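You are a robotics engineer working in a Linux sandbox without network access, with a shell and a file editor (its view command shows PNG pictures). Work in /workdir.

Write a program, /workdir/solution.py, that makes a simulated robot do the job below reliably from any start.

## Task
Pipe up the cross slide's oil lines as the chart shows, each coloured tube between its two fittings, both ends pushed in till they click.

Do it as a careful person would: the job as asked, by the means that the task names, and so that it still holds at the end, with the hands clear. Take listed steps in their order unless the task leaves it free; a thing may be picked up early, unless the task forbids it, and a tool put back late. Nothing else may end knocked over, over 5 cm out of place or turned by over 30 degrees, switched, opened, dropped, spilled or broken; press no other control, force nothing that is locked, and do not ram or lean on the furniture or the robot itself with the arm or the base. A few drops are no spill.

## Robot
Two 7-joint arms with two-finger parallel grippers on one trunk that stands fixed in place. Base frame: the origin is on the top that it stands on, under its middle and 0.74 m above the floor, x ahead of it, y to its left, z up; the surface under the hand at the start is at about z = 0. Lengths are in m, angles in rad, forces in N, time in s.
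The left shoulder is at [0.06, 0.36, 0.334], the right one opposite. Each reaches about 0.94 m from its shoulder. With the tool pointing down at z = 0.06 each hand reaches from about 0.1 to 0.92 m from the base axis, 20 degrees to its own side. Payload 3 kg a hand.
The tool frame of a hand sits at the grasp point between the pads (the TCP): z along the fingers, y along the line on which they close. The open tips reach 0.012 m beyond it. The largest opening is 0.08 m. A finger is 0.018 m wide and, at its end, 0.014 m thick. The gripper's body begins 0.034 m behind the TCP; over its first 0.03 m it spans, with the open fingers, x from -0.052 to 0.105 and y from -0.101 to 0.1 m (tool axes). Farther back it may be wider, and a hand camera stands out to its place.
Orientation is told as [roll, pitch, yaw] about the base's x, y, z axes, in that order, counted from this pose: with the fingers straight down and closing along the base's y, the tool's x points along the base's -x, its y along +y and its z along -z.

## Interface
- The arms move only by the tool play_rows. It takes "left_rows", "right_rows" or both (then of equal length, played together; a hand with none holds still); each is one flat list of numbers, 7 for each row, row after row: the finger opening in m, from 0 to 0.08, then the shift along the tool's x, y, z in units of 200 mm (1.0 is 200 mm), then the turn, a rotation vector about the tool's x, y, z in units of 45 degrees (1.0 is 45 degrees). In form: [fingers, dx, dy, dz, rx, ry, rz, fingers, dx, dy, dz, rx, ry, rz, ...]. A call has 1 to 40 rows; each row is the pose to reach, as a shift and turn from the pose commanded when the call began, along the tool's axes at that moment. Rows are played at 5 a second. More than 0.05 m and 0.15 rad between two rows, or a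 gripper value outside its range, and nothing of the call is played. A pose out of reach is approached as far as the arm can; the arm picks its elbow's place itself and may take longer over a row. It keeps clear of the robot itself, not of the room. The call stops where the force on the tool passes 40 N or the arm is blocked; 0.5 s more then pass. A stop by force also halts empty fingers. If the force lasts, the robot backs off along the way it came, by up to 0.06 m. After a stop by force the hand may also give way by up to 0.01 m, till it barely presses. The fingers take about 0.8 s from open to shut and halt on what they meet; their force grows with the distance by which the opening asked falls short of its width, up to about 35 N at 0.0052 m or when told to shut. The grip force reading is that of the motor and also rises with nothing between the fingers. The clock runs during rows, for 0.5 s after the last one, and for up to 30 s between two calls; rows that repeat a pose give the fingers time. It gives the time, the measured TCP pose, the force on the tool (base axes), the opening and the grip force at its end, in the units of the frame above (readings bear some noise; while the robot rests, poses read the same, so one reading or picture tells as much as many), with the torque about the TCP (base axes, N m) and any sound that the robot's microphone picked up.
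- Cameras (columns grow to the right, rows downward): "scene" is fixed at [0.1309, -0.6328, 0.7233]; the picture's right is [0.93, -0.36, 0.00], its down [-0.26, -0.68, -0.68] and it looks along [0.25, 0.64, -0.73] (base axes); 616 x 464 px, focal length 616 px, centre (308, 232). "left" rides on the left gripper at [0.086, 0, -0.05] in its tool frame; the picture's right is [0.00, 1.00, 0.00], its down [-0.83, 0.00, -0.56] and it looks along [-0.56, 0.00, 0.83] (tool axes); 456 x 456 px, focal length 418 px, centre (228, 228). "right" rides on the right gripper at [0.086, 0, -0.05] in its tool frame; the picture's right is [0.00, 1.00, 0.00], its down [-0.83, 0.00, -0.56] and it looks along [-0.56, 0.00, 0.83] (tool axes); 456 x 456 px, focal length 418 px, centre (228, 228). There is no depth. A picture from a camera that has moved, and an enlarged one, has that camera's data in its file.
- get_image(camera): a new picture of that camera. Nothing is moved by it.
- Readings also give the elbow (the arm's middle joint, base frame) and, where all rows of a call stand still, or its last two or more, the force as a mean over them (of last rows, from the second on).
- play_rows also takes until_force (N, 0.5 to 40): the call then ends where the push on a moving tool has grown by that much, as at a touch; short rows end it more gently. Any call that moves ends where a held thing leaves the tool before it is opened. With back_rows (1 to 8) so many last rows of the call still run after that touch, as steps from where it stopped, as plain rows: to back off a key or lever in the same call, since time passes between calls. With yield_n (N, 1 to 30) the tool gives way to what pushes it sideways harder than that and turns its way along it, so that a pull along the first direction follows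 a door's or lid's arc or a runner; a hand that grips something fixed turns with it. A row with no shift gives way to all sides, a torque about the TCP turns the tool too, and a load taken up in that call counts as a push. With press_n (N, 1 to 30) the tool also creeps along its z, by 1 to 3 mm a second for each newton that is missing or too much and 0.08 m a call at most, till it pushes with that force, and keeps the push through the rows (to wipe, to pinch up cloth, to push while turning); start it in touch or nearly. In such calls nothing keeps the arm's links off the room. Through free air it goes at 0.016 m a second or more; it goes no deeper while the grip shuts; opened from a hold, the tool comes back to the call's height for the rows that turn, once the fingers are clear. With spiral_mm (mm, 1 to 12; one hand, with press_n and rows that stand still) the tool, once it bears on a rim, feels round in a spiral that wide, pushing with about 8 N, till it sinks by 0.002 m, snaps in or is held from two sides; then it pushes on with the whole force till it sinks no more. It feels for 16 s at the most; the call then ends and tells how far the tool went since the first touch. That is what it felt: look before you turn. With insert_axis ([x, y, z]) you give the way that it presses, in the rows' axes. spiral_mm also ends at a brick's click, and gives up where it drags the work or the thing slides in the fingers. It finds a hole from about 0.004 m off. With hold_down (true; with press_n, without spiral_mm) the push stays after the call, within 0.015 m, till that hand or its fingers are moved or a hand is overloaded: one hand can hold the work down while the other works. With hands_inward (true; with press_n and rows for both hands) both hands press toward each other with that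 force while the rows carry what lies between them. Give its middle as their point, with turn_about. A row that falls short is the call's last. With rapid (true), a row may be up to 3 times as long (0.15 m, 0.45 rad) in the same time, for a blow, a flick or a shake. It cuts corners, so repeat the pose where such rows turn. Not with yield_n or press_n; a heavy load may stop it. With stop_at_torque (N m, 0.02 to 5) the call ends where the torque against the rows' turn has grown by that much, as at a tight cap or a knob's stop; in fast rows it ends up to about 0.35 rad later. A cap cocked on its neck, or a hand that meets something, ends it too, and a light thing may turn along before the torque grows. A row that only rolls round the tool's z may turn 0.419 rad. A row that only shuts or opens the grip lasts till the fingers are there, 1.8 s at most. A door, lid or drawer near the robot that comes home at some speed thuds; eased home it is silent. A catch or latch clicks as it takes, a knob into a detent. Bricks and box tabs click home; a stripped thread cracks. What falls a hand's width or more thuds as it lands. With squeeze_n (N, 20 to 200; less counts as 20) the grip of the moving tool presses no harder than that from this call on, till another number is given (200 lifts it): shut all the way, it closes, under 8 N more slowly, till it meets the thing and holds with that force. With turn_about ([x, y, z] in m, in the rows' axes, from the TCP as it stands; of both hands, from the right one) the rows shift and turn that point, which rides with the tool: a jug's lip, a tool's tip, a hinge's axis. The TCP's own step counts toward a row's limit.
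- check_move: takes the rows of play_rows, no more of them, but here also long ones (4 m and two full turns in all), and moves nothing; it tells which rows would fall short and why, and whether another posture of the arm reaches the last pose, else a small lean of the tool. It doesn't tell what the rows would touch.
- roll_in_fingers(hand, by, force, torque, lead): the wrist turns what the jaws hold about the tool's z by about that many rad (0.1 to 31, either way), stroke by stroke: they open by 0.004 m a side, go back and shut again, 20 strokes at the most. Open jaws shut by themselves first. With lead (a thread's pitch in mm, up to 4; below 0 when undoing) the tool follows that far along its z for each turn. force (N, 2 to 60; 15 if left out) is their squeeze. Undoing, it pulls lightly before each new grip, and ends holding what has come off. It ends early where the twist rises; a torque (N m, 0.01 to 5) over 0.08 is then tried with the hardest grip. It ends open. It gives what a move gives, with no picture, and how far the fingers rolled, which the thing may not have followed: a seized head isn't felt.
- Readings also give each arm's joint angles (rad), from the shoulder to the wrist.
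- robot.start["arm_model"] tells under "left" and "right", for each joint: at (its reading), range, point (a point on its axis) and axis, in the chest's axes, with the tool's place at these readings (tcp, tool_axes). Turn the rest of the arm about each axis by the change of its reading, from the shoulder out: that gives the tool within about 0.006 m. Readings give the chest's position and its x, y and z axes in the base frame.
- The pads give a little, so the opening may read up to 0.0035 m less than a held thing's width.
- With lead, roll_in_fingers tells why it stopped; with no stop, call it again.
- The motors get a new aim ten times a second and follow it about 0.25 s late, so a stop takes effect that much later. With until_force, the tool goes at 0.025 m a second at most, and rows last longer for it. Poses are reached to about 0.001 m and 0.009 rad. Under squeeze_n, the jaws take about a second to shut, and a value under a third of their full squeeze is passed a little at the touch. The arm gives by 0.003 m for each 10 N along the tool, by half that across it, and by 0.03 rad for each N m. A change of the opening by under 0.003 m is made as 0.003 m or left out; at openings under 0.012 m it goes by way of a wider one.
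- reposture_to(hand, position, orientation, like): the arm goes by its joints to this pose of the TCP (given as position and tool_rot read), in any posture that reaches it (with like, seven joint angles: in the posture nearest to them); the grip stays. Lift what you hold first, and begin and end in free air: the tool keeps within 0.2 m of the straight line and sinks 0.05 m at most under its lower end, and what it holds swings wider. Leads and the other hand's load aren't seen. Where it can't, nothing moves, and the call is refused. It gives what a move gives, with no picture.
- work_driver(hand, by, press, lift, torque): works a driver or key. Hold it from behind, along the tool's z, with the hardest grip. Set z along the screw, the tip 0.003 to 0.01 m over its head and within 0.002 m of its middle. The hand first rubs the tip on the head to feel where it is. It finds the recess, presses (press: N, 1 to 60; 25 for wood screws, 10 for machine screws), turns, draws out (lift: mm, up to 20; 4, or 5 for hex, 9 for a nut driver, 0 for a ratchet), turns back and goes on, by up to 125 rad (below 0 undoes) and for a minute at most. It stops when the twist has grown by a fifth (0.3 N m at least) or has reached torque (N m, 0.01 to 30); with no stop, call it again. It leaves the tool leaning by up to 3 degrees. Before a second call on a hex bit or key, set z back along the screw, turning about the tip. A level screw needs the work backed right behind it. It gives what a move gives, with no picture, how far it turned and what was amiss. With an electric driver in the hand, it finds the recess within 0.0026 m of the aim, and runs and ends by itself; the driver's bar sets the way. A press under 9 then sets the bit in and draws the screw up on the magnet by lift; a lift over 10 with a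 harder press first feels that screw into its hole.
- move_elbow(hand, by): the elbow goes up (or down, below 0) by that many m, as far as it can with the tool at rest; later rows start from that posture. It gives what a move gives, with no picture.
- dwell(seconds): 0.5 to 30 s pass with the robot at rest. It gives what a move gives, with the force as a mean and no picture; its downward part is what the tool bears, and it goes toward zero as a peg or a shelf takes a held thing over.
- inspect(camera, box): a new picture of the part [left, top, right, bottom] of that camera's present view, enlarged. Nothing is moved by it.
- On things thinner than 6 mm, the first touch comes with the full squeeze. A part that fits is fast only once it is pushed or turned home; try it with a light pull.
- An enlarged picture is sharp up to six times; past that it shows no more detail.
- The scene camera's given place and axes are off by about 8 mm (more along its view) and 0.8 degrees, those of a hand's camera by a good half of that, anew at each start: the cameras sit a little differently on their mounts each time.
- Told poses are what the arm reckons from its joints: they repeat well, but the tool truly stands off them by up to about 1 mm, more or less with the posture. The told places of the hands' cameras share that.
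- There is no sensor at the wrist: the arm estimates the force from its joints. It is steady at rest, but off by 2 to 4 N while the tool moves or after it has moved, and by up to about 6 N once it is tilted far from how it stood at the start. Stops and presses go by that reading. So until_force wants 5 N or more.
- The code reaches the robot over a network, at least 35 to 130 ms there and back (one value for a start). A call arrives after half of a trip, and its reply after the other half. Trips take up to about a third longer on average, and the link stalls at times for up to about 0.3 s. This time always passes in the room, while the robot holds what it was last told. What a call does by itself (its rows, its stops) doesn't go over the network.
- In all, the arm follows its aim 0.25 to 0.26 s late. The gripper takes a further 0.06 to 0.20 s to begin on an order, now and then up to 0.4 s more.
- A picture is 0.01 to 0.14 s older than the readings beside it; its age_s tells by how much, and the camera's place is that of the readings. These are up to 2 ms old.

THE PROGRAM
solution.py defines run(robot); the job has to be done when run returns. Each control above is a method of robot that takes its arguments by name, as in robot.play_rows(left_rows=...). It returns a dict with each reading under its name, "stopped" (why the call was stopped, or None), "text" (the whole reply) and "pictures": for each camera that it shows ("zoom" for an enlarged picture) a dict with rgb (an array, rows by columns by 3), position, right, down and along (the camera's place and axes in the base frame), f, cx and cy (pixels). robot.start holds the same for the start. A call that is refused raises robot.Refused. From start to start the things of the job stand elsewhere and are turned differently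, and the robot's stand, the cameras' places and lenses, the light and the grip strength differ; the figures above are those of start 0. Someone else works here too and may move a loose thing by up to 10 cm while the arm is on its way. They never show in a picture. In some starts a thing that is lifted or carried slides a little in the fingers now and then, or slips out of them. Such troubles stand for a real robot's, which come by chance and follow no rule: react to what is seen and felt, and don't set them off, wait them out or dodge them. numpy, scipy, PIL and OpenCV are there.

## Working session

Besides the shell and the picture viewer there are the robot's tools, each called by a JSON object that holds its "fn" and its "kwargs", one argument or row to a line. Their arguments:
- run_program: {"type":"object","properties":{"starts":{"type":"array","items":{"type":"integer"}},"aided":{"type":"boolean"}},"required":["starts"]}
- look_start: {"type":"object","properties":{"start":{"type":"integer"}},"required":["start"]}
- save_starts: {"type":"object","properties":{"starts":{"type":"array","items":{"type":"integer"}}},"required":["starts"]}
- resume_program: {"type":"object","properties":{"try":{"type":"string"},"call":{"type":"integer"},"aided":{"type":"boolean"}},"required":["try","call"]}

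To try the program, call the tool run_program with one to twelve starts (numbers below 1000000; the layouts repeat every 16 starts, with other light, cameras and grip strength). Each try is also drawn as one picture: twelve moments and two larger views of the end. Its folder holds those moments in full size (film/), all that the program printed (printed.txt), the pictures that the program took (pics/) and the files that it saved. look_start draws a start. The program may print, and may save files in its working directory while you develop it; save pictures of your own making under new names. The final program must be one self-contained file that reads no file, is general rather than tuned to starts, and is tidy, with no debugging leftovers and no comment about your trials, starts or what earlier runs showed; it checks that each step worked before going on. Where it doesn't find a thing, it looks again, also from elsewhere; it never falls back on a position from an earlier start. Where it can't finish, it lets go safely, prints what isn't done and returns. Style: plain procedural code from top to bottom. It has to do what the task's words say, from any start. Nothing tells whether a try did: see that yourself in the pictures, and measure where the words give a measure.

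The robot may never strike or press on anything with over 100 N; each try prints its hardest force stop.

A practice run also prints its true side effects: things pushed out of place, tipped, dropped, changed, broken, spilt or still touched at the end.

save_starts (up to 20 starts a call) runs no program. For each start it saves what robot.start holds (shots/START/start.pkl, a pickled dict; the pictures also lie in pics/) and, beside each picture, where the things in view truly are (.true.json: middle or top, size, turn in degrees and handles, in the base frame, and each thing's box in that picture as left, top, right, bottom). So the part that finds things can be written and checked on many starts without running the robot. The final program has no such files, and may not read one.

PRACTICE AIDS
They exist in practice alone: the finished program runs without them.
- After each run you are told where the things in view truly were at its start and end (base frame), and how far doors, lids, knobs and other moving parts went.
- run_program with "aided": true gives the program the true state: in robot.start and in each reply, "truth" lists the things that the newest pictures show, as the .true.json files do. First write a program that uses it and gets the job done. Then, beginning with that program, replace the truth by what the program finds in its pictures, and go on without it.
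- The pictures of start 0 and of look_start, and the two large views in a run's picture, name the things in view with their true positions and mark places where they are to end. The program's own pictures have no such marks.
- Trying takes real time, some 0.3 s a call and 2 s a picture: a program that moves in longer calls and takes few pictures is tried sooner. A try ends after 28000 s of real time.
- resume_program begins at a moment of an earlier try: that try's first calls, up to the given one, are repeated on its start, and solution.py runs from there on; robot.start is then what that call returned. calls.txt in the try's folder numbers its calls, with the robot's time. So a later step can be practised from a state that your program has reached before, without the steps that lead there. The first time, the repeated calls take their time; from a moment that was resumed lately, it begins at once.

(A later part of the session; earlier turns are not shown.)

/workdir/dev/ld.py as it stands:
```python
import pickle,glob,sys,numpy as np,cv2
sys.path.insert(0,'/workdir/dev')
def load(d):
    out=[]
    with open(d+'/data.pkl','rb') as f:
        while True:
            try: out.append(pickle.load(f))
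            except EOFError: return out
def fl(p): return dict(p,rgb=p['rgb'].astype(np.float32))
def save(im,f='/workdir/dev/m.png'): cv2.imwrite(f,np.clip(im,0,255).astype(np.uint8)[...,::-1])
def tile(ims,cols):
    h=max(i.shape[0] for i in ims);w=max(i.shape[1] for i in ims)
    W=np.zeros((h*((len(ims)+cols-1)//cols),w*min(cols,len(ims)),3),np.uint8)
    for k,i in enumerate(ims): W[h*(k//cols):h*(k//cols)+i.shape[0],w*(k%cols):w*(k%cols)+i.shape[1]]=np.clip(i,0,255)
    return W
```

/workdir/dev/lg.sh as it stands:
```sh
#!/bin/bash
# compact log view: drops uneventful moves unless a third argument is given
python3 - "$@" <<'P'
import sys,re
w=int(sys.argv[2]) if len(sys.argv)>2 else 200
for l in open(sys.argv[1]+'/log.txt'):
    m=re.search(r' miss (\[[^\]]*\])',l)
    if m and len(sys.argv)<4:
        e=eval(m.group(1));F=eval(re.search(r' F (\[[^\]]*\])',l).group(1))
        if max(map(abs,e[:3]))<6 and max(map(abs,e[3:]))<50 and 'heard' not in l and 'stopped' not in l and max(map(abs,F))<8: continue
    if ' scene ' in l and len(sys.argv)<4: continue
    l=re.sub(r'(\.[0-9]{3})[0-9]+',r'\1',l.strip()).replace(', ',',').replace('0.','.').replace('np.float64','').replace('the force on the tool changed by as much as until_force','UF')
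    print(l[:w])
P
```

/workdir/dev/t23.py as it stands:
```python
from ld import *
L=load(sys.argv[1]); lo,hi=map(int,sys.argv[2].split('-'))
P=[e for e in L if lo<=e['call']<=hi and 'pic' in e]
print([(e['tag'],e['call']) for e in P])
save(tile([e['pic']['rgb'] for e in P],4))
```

{"fn": "run_program", "kwargs": {
  "starts": [111,112,113,114,115,116,117,118,119,120,123,126],
  "aided": false
}}

```text
start 111: the program ran to its end; ended at 1499 s after 718 calls; force stops 1, the hardest at 40 N; side effects: none; picture: runs/048_start111/film.png
truly, at the start (base frame, m): red oil tube middle [0.305, -0.152, 0.004]; red tube end middle [0.201, -0.178, 0.006], turned -88.0 degrees; yellow oil tube middle [0.474, 0.363, 0.003]; yellow tube end middle [0.386, 0.426, 0.006], turned -115.0 degrees; yellow tube end middle [0.365, 0.381, 0.006], turned -115.0 degrees; green oil tube middle [0.327, -0.208, 0.004]; green tube end middle [0.221, -0.222, 0.006], turned -70.0 degrees; green tube end middle [0.233, -0.268, 0.006], turned -68.0 degrees; white oil tube middle [0.477, 0.515, 0.003]; white tube end middle [0.4, 0.592, 0.006], turned -122.0 degrees; white tube end middle [0.374, 0.549, 0.006], turned -122.0 degrees; orange oil tube middle [0.335, 0.317, 0.006]; orange tube end middle [0.252, 0.383, 0.006], turned -118.0 degrees; orange tube end middle [0.229, 0.338, 0.006], turned -118.0 degrees; black oil tube middle [0.465, -0.068, 0.003]; black tube end middle [0.356, -0.06, 0.006], turned -81.0 degrees
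truly, at the end (base frame, m): red oil tube middle [0.342, 0.284, 0.051]; red tube end middle [0.427, 0.286, 0.05], turned -18.0 degrees; red tube end middle [0.319, 0.249, 0.045], turned -148.0 degrees; yellow oil tube middle [0.43, 0.176, 0.062]; yellow tube end middle [0.32, 0.21, 0.044], turned -123.0 degrees; yellow tube end middle [0.494, 0.137, 0.058], turned 119.0 degrees; green oil tube middle [0.365, 0.232, 0.091]; green tube end middle [0.431, 0.179, 0.059], turned -44.0 degrees; green tube end middle [0.319, 0.17, 0.044], turned 31.0 degrees; white oil tube middle [0.396, 0.168, 0.093]; white tube end middle [0.319, 0.13, 0.044], turned -123.0 degrees; white tube end middle [0.431, 0.095, 0.058], turned 61.0 degrees; orange oil tube middle [0.381, 0.11, 0.065]; orange tube end middle [0.319, 0.09, 0.044], turned 35.0 degrees; orange tube end middle [0.431, 0.012, 0.058], turned 61.0 degrees; black oil tube middle [0.415, 0.099, 0.07]
b5+155 bSCREW+224 o4-266 o4+343 oSTOP-385 oSTOP+464 y1+540 yWAY-605 yWAY-640 yWAY-680 yWAY-757 yWAY-792 yWAY-831 yWAY-880 yWAY-922 yWAY+991 rOUT+1087 hook rIN+1162 g2+1239 gGIB+1316 w3+1397 wNUT+1468 check; All six lines are piped up.

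start 112: the program ran to its end; ended at 1243 s after 593 calls; force stops 0; side effects: none; picture: runs/048_start112/film.png
truly, at the start (base frame, m): red oil tube middle [0.247, -0.193, 0.005]; yellow oil tube middle [0.295, 0.268, 0.006]; yellow tube end middle [0.227, 0.252, 0.009], turned -110.0 degrees; yellow tube end middle [0.192, 0.226, 0.006], turned -122.0 degrees; green oil tube middle [0.353, -0.232, 0.003]; green tube end middle [0.244, -0.24, 0.006], turned -72.0 degrees; green tube end middle [0.259, -0.288, 0.006], turned -72.0 degrees; white oil tube middle [0.368, 0.597, 0.003]; white tube end middle [0.262, 0.57, 0.006], turned -63.0 degrees; white tube end middle [0.285, 0.526, 0.006], turned -63.0 degrees; orange oil tube middle [0.295, 0.324, 0.003]; orange tube end middle [0.196, 0.371, 0.006], turned -102.0 degrees; orange tube end middle [0.186, 0.322, 0.006], turned -102.0 degrees; black oil tube middle [0.25, -0.069, 0.003]; oil line chart middle [0.619, -0.024, 0.133], turned -89.0 degrees
truly, at the end (base frame, m): red oil tube middle [0.333, 0.152, 0.075]; red tube end middle [0.377, 0.235, 0.05], turned -160.0 degrees; red tube end middle [0.269, 0.2, 0.044], turned -150.0 degrees; yellow oil tube middle [0.362, 0.143, 0.087]; yellow tube end middle [0.444, 0.087, 0.058], turned 121.0 degrees; yellow tube end middle [0.269, 0.16, 0.044], turned 59.0 degrees; green oil tube middle [0.338, 0.181, 0.076]; green tube end middle [0.269, 0.12, 0.044], turned -123.0 degrees; green tube end middle [0.381, 0.129, 0.058], turned -32.0 degrees; white oil tube middle [0.342, 0.12, 0.092]; white tube end middle [0.269, 0.08, 0.044], turned -122.0 degrees; white tube end middle [0.381, 0.046, 0.058], turned 1.0 degrees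; orange oil tube middle [0.308, -0.056, 0.08]; orange tube end middle [0.269, 0.04, 0.044], turned 57.0 degrees; orange tube end middle [0.381, -0.039, 0.058], turned -28.0 degrees; black oil tube middle [0.353, -0.055, 0.071]
b5+150 bSCREW-193 bSCREW-237 bSCREW+337 y1-382 y1+471 yWAY+543 o4-580 o4+662 oSTOP+748 rOUT+828 rIN+906 g2+990 gGIB+1060 w3+1139 wNUT+1215 check; All six lines are piped up.

start 113: the program ran to its end; ended at 1205 s after 575 calls; force stops 0; side effects: none; picture: runs/048_start113/film.png
truly, at the start (base frame, m): red oil tube middle [0.299, -0.317, 0.003]; red tube end middle [0.229, -0.233, 0.006], turned -127.0 degrees; red tube end middle [0.199, -0.272, 0.006], turned -127.0 degrees; yellow oil tube middle [0.398, 0.352, 0.004]; yellow tube end middle [0.306, 0.29, 0.006], turned -46.0 degrees; yellow tube end middle [0.347, 0.256, 0.006], turned -43.0 degrees; green oil tube middle [0.508, -0.331, 0.003]; green tube end middle [0.405, -0.368, 0.006], turned -57.0 degrees; green tube end middle [0.432, -0.41, 0.006], turned -57.0 degrees; white oil tube middle [0.284, 0.483, 0.003]; white tube end middle [0.175, 0.475, 0.006], turned -73.0 degrees; white tube end middle [0.19, 0.427, 0.006], turned -73.0 degrees; orange oil tube middle [0.431, 0.377, 0.004]; orange tube end middle [0.323, 0.4, 0.006], turned -89.0 degrees; orange tube end middle [0.325, 0.351, 0.006], turned -87.0 degrees; black oil tube middle [0.312, -0.125, 0.003]
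truly, at the end (base frame, m): red oil tube middle [0.345, 0.185, 0.05]; red tube end middle [0.427, 0.185, 0.05], turned -19.0 degrees; red tube end middle [0.319, 0.15, 0.044], turned -119.0 degrees; yellow oil tube middle [0.391, 0.023, 0.08]; yellow tube end middle [0.494, 0.037, 0.058], turned 121.0 degrees; yellow tube end middle [0.319, 0.11, 0.044], turned -122.0 degrees; green oil tube middle [0.402, 0.027, 0.086]; green tube end middle [0.431, 0.079, 0.058], turned 180.0 degrees; green tube end middle [0.319, 0.07, 0.044], turned -57.0 degrees; white oil tube middle [0.4, 0.066, 0.094]; white tube end middle [0.319, 0.03, 0.044], turned -123.0 degrees; white tube end middle [0.431, -0.005, 0.058], turned -2.0 degrees; orange oil tube middle [0.416, -0.01, 0.071]; orange tube end middle [0.319, -0.01, 0.044], turned -122.0 degrees; orange tube end middle [0.431, -0.089, 0.058], turned 0.0 degrees; black oil tube middle [0.39, -0.093, 0.074]
b5+159 bSCREW+250 y1+333 yWAY+406 rOUT-453 rOUT-504 rOUT+592 rIN+664 o4+765 oSTOP+835 g2+916 gGIB+983 w3-1023 w3+1105 wNUT+1174 check WAY:0.29/0.0; All six lines are piped up.

start 114: the program ran to its end; ended at 1164 s after 579 calls; force stops 0; side effects: none; picture: runs/048_start114/film.png
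truly, at the start (base frame, m): red oil tube middle [0.344, -0.187, 0.003]; red tube end middle [0.238, -0.162, 0.006], turned -90.0 degrees; red tube end middle [0.238, -0.212, 0.006], turned -90.0 degrees; yellow oil tube middle [0.306, 0.335, 0.006]; yellow tube end middle [0.201, 0.309, 0.006], turned 99.0 degrees; yellow tube end middle [0.238, 0.263, 0.007], turned 144.0 degrees; green oil tube middle [0.399, -0.34, 0.003]; green tube end middle [0.317, -0.269, 0.006], turned -118.0 degrees; green tube end middle [0.294, -0.313, 0.006], turned -118.0 degrees; white oil tube middle [0.29, 0.421, 0.003]; white tube end middle [0.212, 0.499, 0.006], turned -125.0 degrees; white tube end middle [0.188, 0.456, 0.006], turned -122.0 degrees; orange oil tube middle [0.392, 0.479, 0.003]; orange tube end middle [0.294, 0.528, 0.006], turned -104.0 degrees; orange tube end middle [0.282, 0.479, 0.006], turned -104.0 degrees; black oil tube middle [0.453, -0.089, 0.003]
truly, at the end (base frame, m): red oil tube middle [0.341, 0.288, 0.05]; red tube end middle [0.427, 0.285, 0.05], turned -19.0 degrees; red tube end middle [0.318, 0.25, 0.044], turned -150.0 degrees; yellow oil tube middle [0.41, 0.204, 0.125]; yellow tube end middle [0.319, 0.21, 0.044], turned -62.0 degrees; yellow tube end middle [0.494, 0.137, 0.058], turned 59.0 degrees; green oil tube middle [0.38, 0.232, 0.082]; green tube end middle [0.319, 0.17, 0.044], turned -121.0 degrees; green tube end middle [0.431, 0.179, 0.058], turned 58.0 degrees; white oil tube middle [0.403, 0.165, 0.07]; white tube end middle [0.319, 0.13, 0.044], turned -32.0 degrees; white tube end middle [0.431, 0.095, 0.058], turned 62.0 degrees; orange oil tube middle [0.413, 0.095, 0.082]; orange tube end middle [0.319,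 0.09, 0.044], turned -122.0 degrees; orange tube end middle [0.431, 0.011, 0.058], turned 59.0 degrees; black oil tube middle [0.416, 0.099, 0.068]
y1-114 y1+200 yWAY+269 b5+343 bSCREW+411 rOUT+495 rIN-531 rIN-564 rIN+638 w3-679 w3+767 wNUT+836 o4+911 oSTOP+981 g2+1067 gGIB+1136 check; All six lines are piped up.

start 115: the program ran to its end; ended at 1267 s after 703 calls; force stops 0; side effects: none; picture: runs/048_start115/film.png
truly, at the start (base frame, m): red oil tube middle [0.348, -0.144, 0.007]; red tube end middle [0.243, -0.152, 0.006], turned -73.0 degrees; red tube end middle [0.258, -0.2, 0.006], turned -73.0 degrees; yellow oil tube middle [0.319, 0.293, 0.003]; yellow tube end middle [0.212, 0.317, 0.006], turned -89.0 degrees; yellow tube end middle [0.213, 0.267, 0.006], turned -89.0 degrees; green oil tube middle [0.363, -0.409, 0.003]; white oil tube middle [0.495, 0.466, 0.003]; white tube end middle [0.387, 0.486, 0.006], turned -88.0 degrees; white tube end middle [0.389, 0.436, 0.006], turned -88.0 degrees; orange oil tube middle [0.537, 0.401, 0.003]; orange tube end middle [0.429, 0.387, 0.006], turned -70.0 degrees; orange tube end middle [0.446, 0.34, 0.006], turned -70.0 degrees; black oil tube middle [0.437, -0.219, 0.003]; black tube end middle [0.352, -0.15, 0.006], turned -117.0 degrees; black tube end middle [0.33, -0.195, 0.006], turned -117.0 degrees
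truly, at the end (base frame, m): red oil tube middle [0.342, 0.179, 0.052]; red tube end middle [0.427, 0.185, 0.05], turned -17.0 degrees; red tube end middle [0.319, 0.15, 0.044], turned -119.0 degrees; yellow oil tube middle [0.408, 0.059, 0.07]; yellow tube end middle [0.319, 0.11, 0.044], turned -83.0 degrees; yellow tube end middle [0.494, 0.037, 0.058], turned -1.0 degrees; green oil tube middle [0.411, 0.04, 0.082]; green tube end middle [0.431, 0.079, 0.058], turned 120.0 degrees; green tube end middle [0.319, 0.07, 0.044], turned -59.0 degrees; white oil tube middle [0.405, 0.065, 0.079]; white tube end middle [0.319, 0.03, 0.044], turned -122.0 degrees; white tube end middle [0.431, -0.005, 0.058], turned 0.0 degrees; orange oil tube middle [0.349, -0.106, 0.091]; orange tube end middle [0.431, -0.089, 0.058], turned 120.0 degrees; orange tube end middle [0.319, -0.01, 0.044], turned -123.0 degrees; black oil tube middle [0.414, -0.002, 0.071]
b5+148 bSCREW+217 y1-254 y1+342 hook yWAY+428 rOUT+507 rIN+579 o4+662 oSTOP+744 g2-780 g2+861 gGIB+928 w3+1009 wNUT+1076 check WAY:0.29/0.0 GIB:0.50/3.0; homeGIB check GIB:0.45/3.0; homeGIB check; All six lines are piped up.

start 116: the program ran to its end; ended at 1249 s after 630 calls; force stops 0; side effects: none; picture: runs/048_start116/film.png
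truly, at the start (base frame, m): red oil tube middle [0.31, -0.266, 0.003]; red tube end middle [0.205, -0.293, 0.006], turned -62.0 degrees; red tube end middle [0.228, -0.337, 0.006], turned -62.0 degrees; yellow oil tube middle [0.301, 0.218, 0.003]; yellow tube end middle [0.2, 0.258, 0.006], turned -98.0 degrees; yellow tube end middle [0.192, 0.208, 0.006], turned -98.0 degrees; green oil tube middle [0.385, -0.398, 0.003]; green tube end middle [0.283, -0.437, 0.006], turned -56.0 degrees; green tube end middle [0.31, -0.478, 0.006], turned -56.0 degrees; white oil tube middle [0.482, 0.353, 0.003]; white tube end middle [0.374, 0.366, 0.006], turned -84.0 degrees; white tube end middle [0.378, 0.316, 0.006], turned -84.0 degrees; orange oil tube middle [0.285, 0.349, 0.003]; orange tube end middle [0.176, 0.35, 0.006], turned -78.0 degrees; orange tube end middle [0.187, 0.302, 0.006], turned -78.0 degrees; black oil tube middle [0.378, -0.191, 0.003]
truly, at the end (base frame, m): red oil tube middle [0.283, 0.127, 0.057]; red tube end middle [0.377, 0.135, 0.05], turned -18.0 degrees; red tube end middle [0.269, 0.1, 0.044], turned -149.0 degrees; yellow oil tube middle [0.373, 0.044, 0.065]; yellow tube end middle [0.444, -0.013, 0.058], turned 59.0 degrees; yellow tube end middle [0.269, 0.06, 0.044], turned -177.0 degrees; green oil tube middle [0.346, 0.053, 0.055]; green tube end middle [0.269, 0.02, 0.044], turned -57.0 degrees; green tube end middle [0.381, 0.029, 0.058], turned -120.0 degrees; white oil tube middle [0.354, 0.01, 0.065]; white tube end middle [0.269, -0.02, 0.044], turned -123.0 degrees; white tube end middle [0.381, -0.055, 0.058], turned 1.0 degrees; orange oil tube middle [0.304, -0.157, 0.089]; orange tube end middle [0.381,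 -0.139, 0.058], turned 151.0 degrees; orange tube end middle [0.269, -0.06, 0.044], turned -123.0 degrees; black oil tube middle [0.363, -0.13, 0.063]
b5-97 b5+172 bSCREW+241 y1-282 y1+358 yWAY-392 yWAY+472 o4-513 o4+592 oSTOP+676 rOUT-710 rOUT+812 rIN+881 w3+973 wNUT+1039 g2-1074 g2+1157 gGIB+1223 check; All six lines are piped up.

start 117: the program ran to its end; ended at 1232 s after 591 calls; force stops 0; side effects: none; picture: runs/048_start117/film.png
truly, at the start (base frame, m): red oil tube middle [0.307, -0.16, 0.003]; red tube end middle [0.198, -0.157, 0.006], turned -78.0 degrees; red tube end middle [0.208, -0.206, 0.006], turned -78.0 degrees; yellow oil tube middle [0.327, 0.222, 0.003]; yellow tube end middle [0.226, 0.238, 0.006], turned -98.0 degrees; yellow tube end middle [0.219, 0.188, 0.006], turned -98.0 degrees; green oil tube middle [0.297, -0.234, 0.003]; green tube end middle [0.19, -0.265, 0.006], turned -55.0 degrees; green tube end middle [0.219, -0.306, 0.006], turned -55.0 degrees; white oil tube middle [0.495, 0.454, 0.003]; white tube end middle [0.399, 0.505, 0.006], turned -105.0 degrees; white tube end middle [0.386, 0.457, 0.006], turned -105.0 degrees; orange oil tube middle [0.372, 0.359, 0.003]; orange tube end middle [0.295, 0.437, 0.006], turned -122.0 degrees; orange tube end middle [0.269, 0.394, 0.006], turned -122.0 degrees; black oil tube middle [0.426, -0.141, 0.003]
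truly, at the end (base frame, m): red oil tube middle [0.332, 0.152, 0.058]; red tube end middle [0.319, 0.15, 0.044], turned 27.0 degrees; red tube end middle [0.427, 0.185, 0.05], turned 161.0 degrees; yellow oil tube middle [0.403, 0.032, 0.071]; yellow tube end middle [0.494, 0.037, 0.058], turned 179.0 degrees; yellow tube end middle [0.319, 0.11, 0.044], turned -57.0 degrees; green oil tube middle [0.397, 0.01, 0.071]; green tube end middle [0.431, 0.079, 0.058], turned -152.0 degrees; green tube end middle [0.319, 0.07, 0.044], turned -124.0 degrees; white oil tube middle [0.401, 0.064, 0.079]; white tube end middle [0.319, 0.03, 0.044], turned -122.0 degrees; white tube end middle [0.431, -0.005, 0.058], turned -1.0 degrees; orange oil tube middle [0.413, -0.007, 0.07]; orange tube end middle [0.319, -0.01, 0.044], turned -122.0 degrees; orange tube end middle [0.431, -0.089, 0.058], turned 0.0 degrees; black oil tube middle [0.422, -0.082, 0.069]
b5+153 bSCREW+236 y1+322 yWAY+392 rOUT-434 rOUT+524 rIN+596 o4-637 o4+720 oSTOP+789 g2-829 g2+920 gGIB-966 gGIB+1040 w3+1135 wNUT+1203 check; All six lines are piped up.

start 118: the program ran to its end; ended at 1190 s after 585 calls; force stops 0; side effects: none; picture: runs/048_start118/film.png
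truly, at the start (base frame, m): red oil tube middle [0.308, -0.135, 0.003]; red tube end middle [0.198, -0.122, 0.006], turned -79.0 degrees; red tube end middle [0.207, -0.171, 0.006], turned -79.0 degrees; yellow oil tube middle [0.432, 0.252, 0.003]; yellow tube end middle [0.347, 0.271, 0.006], turned -107.0 degrees; yellow tube end middle [0.324, 0.245, 0.006], turned -118.0 degrees; green oil tube middle [0.355, -0.359, 0.003]; green tube end middle [0.246, -0.367, 0.006], turned -73.0 degrees; green tube end middle [0.261, -0.415, 0.006], turned -73.0 degrees; white oil tube middle [0.371, 0.429, 0.003]; white tube end middle [0.281, 0.474, 0.006], turned -117.0 degrees; white tube end middle [0.259, 0.43, 0.006], turned -117.0 degrees; orange oil tube middle [0.543, 0.358, 0.003]; orange tube end middle [0.441, 0.397, 0.006], turned -98.0 degrees; orange tube end middle [0.434, 0.348, 0.006], turned -98.0 degrees; black oil tube middle [0.519, -0.174, 0.003]
truly, at the end (base frame, m): red oil tube middle [0.354, 0.191, 0.077]; red tube end middle [0.427, 0.185, 0.05], turned -19.0 degrees; red tube end middle [0.319, 0.149, 0.045], turned -121.0 degrees; yellow oil tube middle [0.401, 0.033, 0.065]; yellow tube end middle [0.494, 0.037, 0.058], turned 180.0 degrees; yellow tube end middle [0.32, 0.109, 0.045], turned -61.0 degrees; green oil tube middle [0.388, 0.017, 0.078]; green tube end middle [0.431, 0.079, 0.058], turned 119.0 degrees; green tube end middle [0.319, 0.07, 0.044], turned -58.0 degrees; white oil tube middle [0.41, 0.047, 0.072]; white tube end middle [0.319, 0.03, 0.044], turned -123.0 degrees; white tube end middle [0.431, -0.004, 0.058], turned 60.0 degrees; orange oil tube middle [0.404, -0.046, 0.065]; orange tube end middle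 [0.431, -0.089, 0.058], turned -60.0 degrees; orange tube end middle [0.319, -0.01, 0.044], turned 58.0 degrees; black oil tube middle [0.407, -0.105, 0.064]
y1+157 yWAY-191 yWAY+260 rOUT+338 hook rIN+416 b5+497 bSCREW+581 o4-618 o4+714 oSTOP+820 g2-858 g2+939 gGIB+1005 w3+1083 wNUT+1163 check; All six lines are piped up.

start 119: the program ran to its end; ended at 1164 s after 560 calls; force stops 0; side effects: none; picture: runs/048_start119/film.png
truly, at the start (base frame, m): red oil tube middle [0.318, -0.159, 0.003]; red tube end middle [0.228, -0.098, 0.006], turned -111.0 degrees; red tube end middle [0.21, -0.144, 0.006], turned -111.0 degrees; yellow oil tube middle [0.538, 0.347, 0.003]; yellow tube end middle [0.429, 0.342, 0.006], turned -74.0 degrees; yellow tube end middle [0.442, 0.294, 0.006], turned -74.0 degrees; green oil tube middle [0.422, -0.377, 0.003]; green tube end middle [0.346, -0.299, 0.006], turned -123.0 degrees; green tube end middle [0.319, -0.341, 0.006], turned -123.0 degrees; white oil tube middle [0.474, 0.482, 0.003]; white tube end middle [0.377, 0.532, 0.006], turned -104.0 degrees; white tube end middle [0.365, 0.483, 0.006], turned -104.0 degrees; orange oil tube middle [0.289, 0.366, 0.003]; orange tube end middle [0.183, 0.338, 0.006], turned -62.0 degrees; orange tube end middle [0.207, 0.294, 0.006], turned -62.0 degrees; black oil tube middle [0.425, -0.126, 0.003]
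truly, at the end (base frame, m): red oil tube middle [0.341, 0.223, 0.055]; red tube end middle [0.427, 0.235, 0.05], turned -19.0 degrees; red tube end middle [0.318, 0.199, 0.044], turned -91.0 degrees; yellow oil tube middle [0.426, 0.164, 0.083]; yellow tube end middle [0.319, 0.16, 0.044], turned -123.0 degrees; yellow tube end middle [0.494, 0.087, 0.058], turned 0.0 degrees; green oil tube middle [0.386, 0.18, 0.086]; green tube end middle [0.319, 0.12, 0.044], turned -123.0 degrees; green tube end middle [0.432, 0.129, 0.058], turned -61.0 degrees; white oil tube middle [0.399, 0.117, 0.1]; white tube end middle [0.319, 0.08, 0.044], turned -123.0 degrees; white tube end middle [0.431, 0.045, 0.058], turned 0.0 degrees; orange oil tube middle [0.351, -0.054, 0.088]; orange tube end middle [0.431, -0.039, 0.058], turned 120.0 degrees; orange tube end middle [0.319, 0.04, 0.044], turned -98.0 degrees; black oil tube middle [0.429, 0.013, 0.071]
y1-110 y1+191 yWAY+302 b5+378 bSCREW+450 o4-488 o4+574 oSTOP+658 rOUT+739 hook rIN+815 g2+898 gGIB+969 w3+1063 wNUT+1134 check; All six lines are piped up.

start 120: the program ran to its end; ended at 1268 s after 624 calls; force stops 0; side effects: none; picture: runs/048_start120/film.png
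truly, at the start (base frame, m): red oil tube middle [0.334, -0.208, 0.003]; red tube end middle [0.236, -0.16, 0.006], turned -102.0 degrees; yellow oil tube middle [0.279, 0.208, 0.003]; green oil tube middle [0.435, -0.414, 0.003]; green tube end middle [0.352, -0.342, 0.006], turned -118.0 degrees; white oil tube middle [0.376, 0.445, 0.003]; white tube end middle [0.308, 0.53, 0.006], turned -129.0 degrees; white tube end middle [0.277, 0.491, 0.006], turned -129.0 degrees; orange oil tube middle [0.287, 0.355, 0.003]; orange tube end middle [0.18, 0.374, 0.006], turned -87.0 degrees; orange tube end middle [0.183, 0.324, 0.006], turned -87.0 degrees; black oil tube middle [0.3, 0.021, 0.03]; black tube end middle [0.256, -0.076, 0.006], turned -57.0 degrees; oil line chart middle [0.656, 0.008, 0.133], turned -93.0 degrees
truly, at the end (base frame, m): red oil tube middle [0.372, 0.208, 0.057]; red tube end middle [0.427, 0.185, 0.05], turned -19.0 degrees; red tube end middle [0.319, 0.15, 0.044], turned 1.0 degrees; yellow oil tube middle [0.402, 0.029, 0.07]; yellow tube end middle [0.494, 0.037, 0.058], turned 179.0 degrees; yellow tube end middle [0.319, 0.11, 0.044], turned -58.0 degrees; green oil tube middle [0.357, 0.093, 0.081]; green tube end middle [0.319, 0.07, 0.044], turned -122.0 degrees; green tube end middle [0.431, 0.079, 0.058], turned -1.0 degrees; white oil tube middle [0.397, 0.069, 0.098]; white tube end middle [0.319, 0.03, 0.044], turned -123.0 degrees; white tube end middle [0.43, -0.005, 0.058], turned 0.0 degrees; orange oil tube middle [0.366, -0.087, 0.055]; orange tube end middle [0.431, -0.089, 0.058], turned 147.0 degrees; orange tube end middle [0.319, -0.01, 0.044], turned -3.0 degrees; black oil tube middle [0.404, -0.016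, 0.076]
y1+152 yWAY+219 b5+293 bSCREW+362 rOUT+469 rIN-509 rIN+582 o4-617 o4+696 oSTOP+776 g2+853 gGIB-899 gGIB-979 gGIB-1017 gGIB+1082 w3+1160 wNUT+1242 check; All six lines are piped up.

start 123: the program ran to its end; ended at 1161 s after 573 calls; force stops 0; side effects: none; picture: runs/048_start123/film.png
truly, at the start (base frame, m): red oil tube middle [0.51, -0.26, 0.003]; red tube end middle [0.435, -0.179, 0.006], turned -94.0 degrees; red tube end middle [0.431, -0.229, 0.006], turned -94.0 degrees; yellow oil tube middle [0.3, 0.183, 0.011]; yellow tube end middle [0.23, 0.264, 0.006], turned -126.0 degrees; yellow tube end middle [0.2, 0.224, 0.006], turned -126.0 degrees; green oil tube middle [0.454, -0.385, 0.003]; green tube end middle [0.366, -0.321, 0.006], turned -113.0 degrees; green tube end middle [0.346, -0.367, 0.006], turned -113.0 degrees; white oil tube middle [0.355, 0.398, 0.003]; white tube end middle [0.267, 0.463, 0.006], turned -114.0 degrees; white tube end middle [0.247, 0.417, 0.006], turned -114.0 degrees; orange oil tube middle [0.475, 0.285, 0.003]; orange tube end middle [0.373, 0.323, 0.006], turned -97.0 degrees; orange tube end middle [0.367, 0.273, 0.006], turned -97.0 degrees; black oil tube middle [0.308, -0.182, 0.003]
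truly, at the end (base frame, m): red oil tube middle [0.35, 0.181, 0.053]; red tube end middle [0.319, 0.149, 0.044], turned 1.0 degrees; red tube end middle [0.427, 0.185, 0.05], turned -18.0 degrees; yellow oil tube middle [0.437, 0.071, 0.073]; yellow tube end middle [0.494, 0.037, 0.058], turned -37.0 degrees; yellow tube end middle [0.319, 0.11, 0.044], turned -102.0 degrees; green oil tube middle [0.384, 0.129, 0.068]; green tube end middle [0.319, 0.07, 0.044], turned -124.0 degrees; green tube end middle [0.431, 0.079, 0.058], turned 60.0 degrees; white oil tube middle [0.402, 0.068, 0.081]; white tube end middle [0.319, 0.03, 0.044], turned -123.0 degrees; white tube end middle [0.431, -0.005, 0.058], turned -1.0 degrees; orange oil tube middle [0.413, -0.013, 0.085]; orange tube end middle [0.319, -0.01, 0.044], turned -123.0 degrees; orange tube end middle [0.431, -0.09, 0.058], turned 91.0 degrees; black oil tube middle [0.414, -0.004, 0.071]
y1-113 y1-158 y1+247 yWAY+320 b5+403 bSCREW+470 o4+544 oSTOP+614 rOUT+698 hook rIN+779 w3-820 w3+900 wNUT+969 g2+1051 gGIB+1133 check; All six lines are piped up.

start 126: the program ran to its end; ended at 1214 s after 588 calls; force stops 0; side effects: none; picture: runs/048_start126/film.png
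truly, at the start (base frame, m): red oil tube middle [0.518, -0.14, 0.003]; red tube end middle [0.427, -0.08, 0.006], turned -110.0 degrees; red tube end middle [0.41, -0.127, 0.006], turned -110.0 degrees; yellow oil tube middle [0.365, 0.397, 0.003]; yellow tube end middle [0.255, 0.421, 0.006], turned -88.0 degrees; yellow tube end middle [0.263, 0.369, 0.006], turned -96.0 degrees; green oil tube middle [0.305, -0.276, 0.003]; green tube end middle [0.199, -0.252, 0.006], turned -89.0 degrees; green tube end middle [0.199, -0.302, 0.006], turned -89.0 degrees; white oil tube middle [0.483, 0.606, 0.003]; white tube end middle [0.377, 0.58, 0.006], turned -63.0 degrees; white tube end middle [0.4, 0.535, 0.006], turned -63.0 degrees; orange oil tube middle [0.439, 0.4, 0.004]; orange tube end middle [0.336, 0.443, 0.007], turned -108.0 degrees; orange tube end middle [0.332, 0.393, 0.006], turned -99.0 degrees; black oil tube middle [0.37, -0.06, 0.003]
truly, at the end (base frame, m): red oil tube middle [0.33, 0.276, 0.059]; red tube end middle [0.427, 0.285, 0.05], turned -20.0 degrees; red tube end middle [0.319, 0.25, 0.044], turned -152.0 degrees; yellow oil tube middle [0.424, 0.197, 0.075]; yellow tube end middle [0.494, 0.137, 0.058], turned -122.0 degrees; yellow tube end middle [0.319, 0.21, 0.044], turned 117.0 degrees; green oil tube middle [0.389, 0.228, 0.091]; green tube end middle [0.319, 0.17, 0.044], turned -123.0 degrees; green tube end middle [0.43, 0.179, 0.058], turned -61.0 degrees; white oil tube middle [0.36, 0.05, 0.094]; white tube end middle [0.431, 0.095, 0.058], turned 120.0 degrees; white tube end middle [0.319, 0.13, 0.044], turned -123.0 degrees; orange oil tube middle [0.415, 0.09, 0.071]; orange tube end middle [0.431, 0.011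, 0.058], turned -180.0 degrees; orange tube end middle [0.319, 0.09, 0.044], turned 27.0 degrees; black oil tube middle [0.426, 0.012, 0.075]
b5+151 bSCREW+233 y1-273 y1-310 y1+390 yWAY+463 rOUT+547 rIN-583 rIN+657 o4+744 hook oSTOP+821 w3+898 wNUT+981 g2-1023 g2+1114 gGIB+1185 check; All six lines are piped up.
```

```bash
cd /workdir/dev; python3 att.py ../runs/048_* | sed -E 's/(w01[0-9]) w01[0-9]/\1/' | grep -v -E 'GIVE\S* w01[0-9] w01[0-9] (spot\S* )?SNAP$' | cut -c1-220
```

```text
## 048_start111
[100 224] orange 4 r:shift(0.35,0.0)@0.256,0.382,y-0.4 w012 spot[.227,.133]
[154 343] orange STOP l:shift(0.70,2.8)@0.327,-0.013,y-1.6 w011 spot[.190,-.035]
[244 540] yellow WAY l:GIVE(0.00,0.0)@0.236,-0.007,y0.4 w011 spot[.356,.426]
[271 605] yellow WAY l:neck(0.00,0.3)@0.372,0.268,y-0.3 w002 w002 spot[.189,.084]
[289 640] yellow WAY r:shift(0.00,-0.3)@0.210,0.089,y1.1 w011 spot[.327,-.040]
[308 680] yellow WAY w011 POP spot[.193,-.006] SNAP
[340 757] yellow WAY l:neck(0.35,0.3)@0.257,0.032,y-3.6 w0 w0
[355 792] yellow WAY r:neck(0.00,0.7)@0.256,0.032,y3.0 w002
[371 831] yellow WAY l:neck(0.00,0.7)@0.262,0.018,y-3.1 w003 w002 spot[.428,.434]
[392 880] yellow WAY THUD l:neck(0.35,2.4)@0.293,0.303,y-0.7 high4 w003 w002 spot[.356,.426]
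[445 991] red OUT r:GIVE(0.25,0.0)@0.187,-0.128,y0.0 w012 w011 spot[.332,.517] nosnap SNAP
[627 1397] white NUT r:GIVE(0.00,0.0)@0.338,-0.132,y1.5 w012 w011 SNAP check
## 048_start112
[69 150] black SCREW l:shift(0.35,0.0)@0.421,-0.236,y-4.0 w012 spot[.323,-.171]
[89 193] black SCREW l:shift(0.00,0.0)@0.342,-0.180,y-4.2 w012 spot[.249,-.179]
[109 237] black SCREW l:GIVE(0.00,0.0)@0.255,-0.191,y-4.4 w012 w011 nosnap SNAP
[150 337] yellow 1 r:shift(0.35,0.3)@0.193,0.225,y-0.3 w012 spot[.172,.047]
[239 543] orange 4 l:neck(0.70,-0.3)@0.231,0.363,y-0.6 w003 w002 spot[.413,.401]
[502 1139] white NUT r:GIVE(0.00,0.0)@0.339,-0.190,y1.3 w012 w011 SNAP check
## 048_start113
[175 406] red OUT l:shift(0.70,0.0)@0.231,-0.233,y-0.6 w012 spot[.441,-.292]
[196 453] red OUT l:shift(0.00,0.0)@0.435,-0.286,y-2.5 w013 spot[.306,-.159]
[287 664] orange 4 l:GIVE(0.25,0.0)@0.315,0.400,y0.0 w012 w011 spot[.397,-.247] nosnap SNAP
[429 983] white 3 l:shift(0.70,0.0)@0.179,0.476,y0.2 w012 spot[.397,.475]
[485 1105] white NUT r:GIVE(0.00,0.0)@0.373,-0.253,y1.5 w012 w012 SNAP check
## 048_start114
[34 55] yellow 1 l:shift(0.70,0.0)@0.203,0.309,y0.2 w012 spot[.177,.090]
[226 495] red IN l:shift(0.35,-0.3)@0.499,0.465,y-2.7 w012 spot[.343,.488]
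[244 531] red IN l:shift(0.00,0.0)@0.351,0.492,y-1.3 w012 spot[.433,.504]
[294 638] white 3 l:shift(0.70,0.3)@0.214,0.494,y-0.5 w012 spot[.441,.596]
[488 1067] green GIB r:GIVE(0.00,0.0)@0.226,-0.041,y0.6 w012 w011 SNAP check
## 048_start115
[100 217] yellow 1 l:shift(0.70,0.0)@0.216,0.266,y0.0 w012 spot[.323,.490]
[334 744] green 2 r:shift(0.70,0.0)@0.261,-0.380,y0.0 w012 spot[.476,-.410]
[457 1009] white NUT r:GIVE(0.00,0.0)@0.390,-0.228,y1.3 w012 w011 SNAP check
[545 1094] green HOME GIB w011 check
[613 1148] green HOME GIB w011 POP nosnap nosnap SNAP check
## 048_start116
[34 53] black 5 l:GIVE(0.00,0.0)@0.256,-0.173,y0.4 high5 w0
[114 241] yellow 1 r:shift(0.35,0.0)@0.195,0.209,y-0.2 w012 spot[.174,.030]
[169 358] yellow WAY l:shift(0.00,0.3)@0.402,0.248,y-2.2 w012 spot[.325,.231]
[225 472] orange 4 l:neck(0.70,0.0)@0.224,0.309,y0.2 w002 w002 spot[.375,.417]
[316 676] red OUT r:shift(0.70,0.0)@0.208,-0.292,y0.4 w012 spot[.374,-.434]
[334 710] red OUT r:GIVE(0.00,0.0)@0.383,-0.439,y2.9 w012 w012 spot[.421,.381] nosnap SNAP
[410 881] white 3 l:GIVE(0.00,0.0)@0.359,0.360,y0.2 w012 w011 spot[.312,-.265] nosnap SNAP
[483 1039] green 2 r:shift(0.35,-0.7)@0.291,-0.482,y0.1 w015 spot[.507,-.453] high6
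[540 1157] green GIB l:GIVE(0.00,0.0)@0.396,0.275,y-2.3 w012 w011 SNAP check
## 048_start117
[170 392] red OUT l:shift(0.00,0.0)@0.193,-0.131,y-1.5 w012 spot[.170,.089]
[259 596] orange 4 l:shift(0.35,0.0)@0.298,0.435,y-0.6 w012 spot[.460,.362]
[348 789] green 2 r:shift(0.70,0.0)@0.190,-0.272,y0.6 w012 spot[.408,-.273]
[406 920] green GIB l:shift(0.00,-0.3)@0.419,-0.177,y-3.9 w012 spot[.361,.316]
[458 1040] white 3 l:GIVE(0.00,0.0)@0.388,0.507,y-0.2 w012 w011 spot[.361,-.216] nosnap SNAP
[500 1135] white NUT r:GIVE(0.00,0.0)@0.369,-0.239,y1.5 w012 w011 SNAP check
## 048_start118
[70 157] yellow WAY l:neck(0.00,0.0)@0.400,0.335,y-1.9 w003 w002 spot[.350,.287]
[261 581] orange 4 l:neck(0.00,0.0)@0.471,0.381,y0.2 w003 w002 spot[.574,.488]
[280 618] orange 4 l:GIVE(0.00,0.0)@0.394,0.327,y0.4 w012 w011 spot[.396,-.247] nosnap SNAP
[322 714] orange STOP r:GIVE(0.00,0.0)@0.395,-0.257,y1.9 w012 w011 nosnap nosnap SNAP
[365 820] green 2 r:shift(0.70,0.0)@0.249,-0.366,y0.2 w012 spot[.465,-.397]
[488 1083] white NUT r:GIVE(0.00,0.0)@0.394,-0.252,y1.7 w012 w011 nosnap SNAP check
## 048_start119
[34 56] yellow 1 l:shift(0.00,-0.7)@0.430,0.341,y-0.5 w012 spot[.596,.481]
[87 191] yellow WAY r:GIVE(0.00,0.0)@0.211,-0.048,y0.6 w012 w012 nosnap nosnap SNAP
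[198 450] orange 4 l:shift(0.70,0.0)@0.210,0.295,y0.4 w012 spot[.360,.389]
[428 969] white 3 l:GIVE(0.00,0.0)@0.366,0.533,y-0.2 w012 w011 spot[.362,-.166] nosnap SNAP
[469 1063] white NUT r:GIVE(0.00,0.0)@0.377,-0.193,y1.3 w012 w011 SNAP check
## 048_start120
[166 362] red OUT r:GIVE(0.25,0.0)@0.227,-0.159,y-0.2 w012 w011 spot[.536,.409] nosnap SNAP
[208 469] red IN l:shift(0.00,-0.3)@0.499,0.372,y-2.9 w011 spot[.191,.098]
[261 582] orange 4 l:neck(0.70,0.0)@0.215,0.374,y0.0 w002 w002 spot[.426,.339]
[386 853] green GIB r:GIVE(0.00,0.0)@0.398,-0.217,y1.5 w012
[408 899] green GIB w013 POP spot[.258,-.173] SNAP
[441 979] green GIB l:neck(0.00,-0.7)@0.355,-0.095,y-0.3 high5 w003 w003 spot[.362,.315]
[528 1160] white NUT r:GIVE(0.00,0.0)@0.383,-0.236,y1.3 w012 w011 nosnap SNAP check
## 048_start123
[34 55] yellow 1 l:shift(0.70,0.0)@0.231,0.262,y-0.6 w012 spot[.176,.050]
[53 113] yellow 1 l:shift(0.00,-0.3)@0.162,0.060,y-4.1 w011 spot[.273,-.165]
[351 779] white 3 l:shift(0.70,0.0)@0.270,0.461,y-0.4 w012 spot[.488,.462]
[476 1051] green GIB r:GIVE(0.00,0.0)@0.370,-0.183,y1.7 w012 w011 nosnap SNAP check
## 048_start126
[32 54] black 5 l:GIVE(0.00,0.0)@0.249,-0.037,y0.4 w012 THUD w011 spot[.397,-.188] SNAP
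[101 233] yellow 1 l:shift(0.70,0.0)@0.257,0.421,y0.0 w012 spot[.466,.481]
[121 273] yellow 1 l:shift(0.35,0.0)@0.291,0.382,y0.2 w012 spot[.295,.561]
[244 547] red IN l:shift(0.00,-0.3)@0.500,0.469,y-2.9 w011 spot[.457,.462]
[438 981] green 2 l:shift(0.70,0.0)@0.202,-0.253,y0.0 w012 spot[.419,-.253]
[497 1114] green GIB r:GIVE(0.00,0.0)@0.200,-0.062,y0.8 w012 w011 SNAP check
```

```bash
cd /workdir/dev; ./lg.sh ../runs/048_start111 200 | awk '/===== yellow WAY/{p=1} /===== red OUT/{p=0} p' | grep -v -E 'stops so far.*$^' | head -120
```

```text
[244 540] ===== yellow WAY
[246 543] see yellow plug_score [([.248,-.002],24,.51)]
[246 543] grasp left [.012,.0,.0,.026,.0] [.236,-.007,.013,.418,.0] hind .0 room .035 reach .032
[249 552] study [('yellow',[.246,-.003],24,.59)] []
[254 563] left fingers .0 .011 2.1 [-.2,-.3,.7]
[255 564] left fingers .0 .011 44.0 [-.1,-.3,.6]
[260 581] right to [.413,.192,.228,.0,.0] miss [12,-1,0,-11,3,1] q [.69,.34,.3,2.05,1.53,.36,-.43] F [-2.0,-.5,.7] w .039 stopped in row 8 (right hand): the force on the tool changed by as much as was
[262 582] right fingers .04 .039 .0 [-2.3,-.1,1.6]
[264 591] spot [.356,.426] -100 [.034,.033,.071,.03,.22,.0,.006]
[268 602] left fingers .026 .026 .2 [1.0,-.4,.0]
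[271 605] ===== yellow WAY
[273 610] see yellow plug_score [([.343,.29],-36,.46)]
[273 610] grasp left [-.036,.0,.35,.023,2.845] [.372,.268,.011,-.278,.0] hind 1.128 room .005 reach .049
[275 613] study [('yellow',[.341,.290],-32,.73)] []
[280 624] left fingers .0 .002 23.1 [-.5,-.7,1.5]
[281 625] left fingers .0 .002 44.1 [-.5,-.6,1.5]
[282 627] spot [.189,.084] 44 [.058,.008,.065,.03,.18,.0,.002]
[286 637] left fingers .026 .025 .1 [-1.3,.0,-.2]
[289 640] ===== yellow WAY
[291 644] see yellow plug_score [([.209,.087],84,.53)]
[291 644] grasp right [-.002,.0,-.35,.032,1.645] [.209,.089,.013,1.116,.0] hind .0 room .005 reach .059
[294 653] study [('yellow',[.208,.086],84,.66)] []
[299 665] right fingers .0 .011 17.8 [1.2,-2.4,2.8]
[300 666] right fingers .0 .011 43.5 [1.2,-2.5,3.0]
[301 668] spot [.327,-.040] 58 [.124,.137,.025,.019,.25,-.6,.011]
[305 677] right fingers .026 .026 .5 [.1,-2.1,2.0]
[308 680] ===== yellow WAY
[310 684] see yellow plug_score [([.329,-.019],120,.56)]
[312 687] see yellow plug_score [([.33,-.02],120,.55)]
[315 695] see yellow plug_score [([.329,-.016],120,.36)]
[317 698] see yellow plug_score []
[322 716] REGRIP 1 .011 2.1 [-1.4,.0,1.6] None [-.0,.0,1.0,-1.0,-7.0,4.0]
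[323 717] right fingers .0 .011 44.1 [-1.3,.6,1.8]
[324 720] right to [.318,.21,.081,1.0,-.009] miss [1,-1,0,-2,4,-2] q [.81,.63,.35,1.92,-.34,.65,.36] F [-.6,-1.9,2.8] w .011  ['heard: pop']
[324 720] spot [.193,-.006] 60 [.087,.116,.059,.07,.25,.0,.009]
[333 740] right to [.318,.209,.062,1.0,.0] miss [0,0,2,0,0,5] q [.78,.67,.38,1.9,-.38,.64,.39] F [-.4,-3.5,3.7] w .011 stopped in row 7 (right hand): the force on the tool changed by as much as was as
[334 744] PRESS 1 -1.8 ['the right : [-.000,.000,-.007]','heard: snap'] [.0,.5,.5] .011
[335 745] right fingers .026 .026 .0 [.2,-4.2,-.6]
[337 748] right fingers .07 .070 .1 [-.4,-.6,1.1]
[340 757] ===== yellow WAY
[342 760] see yellow plug_score [([.281,.005],132,.5)]
[342 760] grasp left [-.036,.35,.35,.023,3.02] [.257,.032,.014,-3.629,.35] hind 5.0 room .010 reach .064
[345 770] study [('yellow',[.279,.003],140,.57)] []
[351 786] left fingers .0 .0 6.0 [-.4,-.3,2.9]
[352 787] left fingers .0 .0 6.1 [-.5,-.3,2.8]
[353 789] left fingers .026 .026 .1 [.2,-2.0,.1]
[355 792] ===== yellow WAY
[358 800] see yellow plug_score [([.28,.005],132,.46)]
[358 800] grasp right [-.036,.0,.7,.03,3.09] [.256,.032,.011,3.003,.0] hind .0 room .010 reach .132
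[361 809] study [('yellow',[.278,.003],138,.58)] []
[367 825] right fingers .0 .002 22.3 [.0,-1.2,2.2]
[368 826] right fingers .026 .025 .1 [.5,-1.1,1.7]
[369 828] right fingers .026 .025 .0 [.6,-1.2,1.7]
[371 831] ===== yellow WAY
[374 838] see yellow plug_score [([.291,-.003],144,.47)]
[374 838] grasp left [-.036,.0,.7,.03,3.09] [.262,.018,.011,-3.069,.0] hind .0 room .011 reach .117
[377 847] study [('yellow',[.293,-.003],146,.57)] []
[383 863] left fingers .0 .003 22.4 [-.7,-.2,-.5]
[384 864] left fingers .0 .002 44.6 [-.6,-.2,-.6]
[385 866] spot [.428,.434] -82 [.097,.096,.035,.03,.25,.6,.006]
[389 876] left fingers .026 .025 .0 [-1.5,-2.1,1.6]
[392 880] ===== yellow WAY
[393 884] left to [.471,.434,.360,.0,.598] miss [1,-1,0,-2,6,0] q [-.16,-.02,.02,1.98,-.08,1.78,-.13] F [-.5,.1,.5] w .08  ['heard: thud','stops so far: 1,the hardest at 40 N']
[394 884] see yellow plug_score [([.331,.301],168,.37)]
[396 886] see yellow plug_score [([.324,.303],-180,.38)]
[398 889] see yellow plug_score [([.329,.303],-180,.5)]
[398 889] grasp left [-.036,.35,2.442,.03,3.736] [.293,.303,.014,-.7,.35] hind 3.5 room .005 reach .03
[400 892] study [('yellow',[.329,.302],176,.75)] []
[404 901] left to [.294,.304,.014,-.769,.35] miss [1,-1,4,2,-1,0] q [.0,.22,.18,2.92,-.65,.38,.06] F [-.7,-1.1,3.6] w .029 stopped in row 8 (left hand): the force on the tool changed by as much as was
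[405 904] left fingers .0 .003 22.2 [-1.4,.8,1.1]
[406 905] left fingers .0 .002 44.1 [-.6,1.0,2.9]
[407 907] spot [.356,.426] -100 [.034,.015,.076,.03,.22,.0,.006]
[411 918] left fingers .026 .025 .1 [-.8,-.3,1.0]
[414 922] ===== yellow WAY
[416 926] see yellow plug_score [([.366,.405],-108,.46)]
[416 926] grasp left [.012,.0,.0,.026,.0] [.369,.417,.013,-1.885,.0] hind .078 room .042 reach .039
[418 929] study [('yellow',[.365,.405],-112,.66)] []
[423 941] left fingers .0 .012 2.0 [-.3,-.7,-.2]
[424 942] left fingers .0 .012 44.1 [-.2,-.6,-.2]
[431 959] right fingers .0 .011 44.3 [-2.8,-1.5,4.5]
[432 961] left fingers .026 .026 .0 [1.4,-1.2,-1.9]
[439 978] PRESS WAY -1.7 ['the right : [.0,-.000,-.007]','heard: snap','stops so far: 1,the hardest at 40 N'] [-.4,-.3,1.5] .011
[440 979] right fingers .026 .026 .0 [.9,-3.3,4.0]
[442 982] right fingers .07 .070 .1 [.4,-2.0,1.3]
```

```bash
cd /workdir/dev; python3 t23.py ../runs/048_start111 244-320
```

```text
[('look', 246), ('study', 249), ('fromQ', 261), ('look', 273), ('study', 275), ('look', 291), ('study', 294), ('look', 310), ('look', 312), ('look', 315), ('look', 317)]
```

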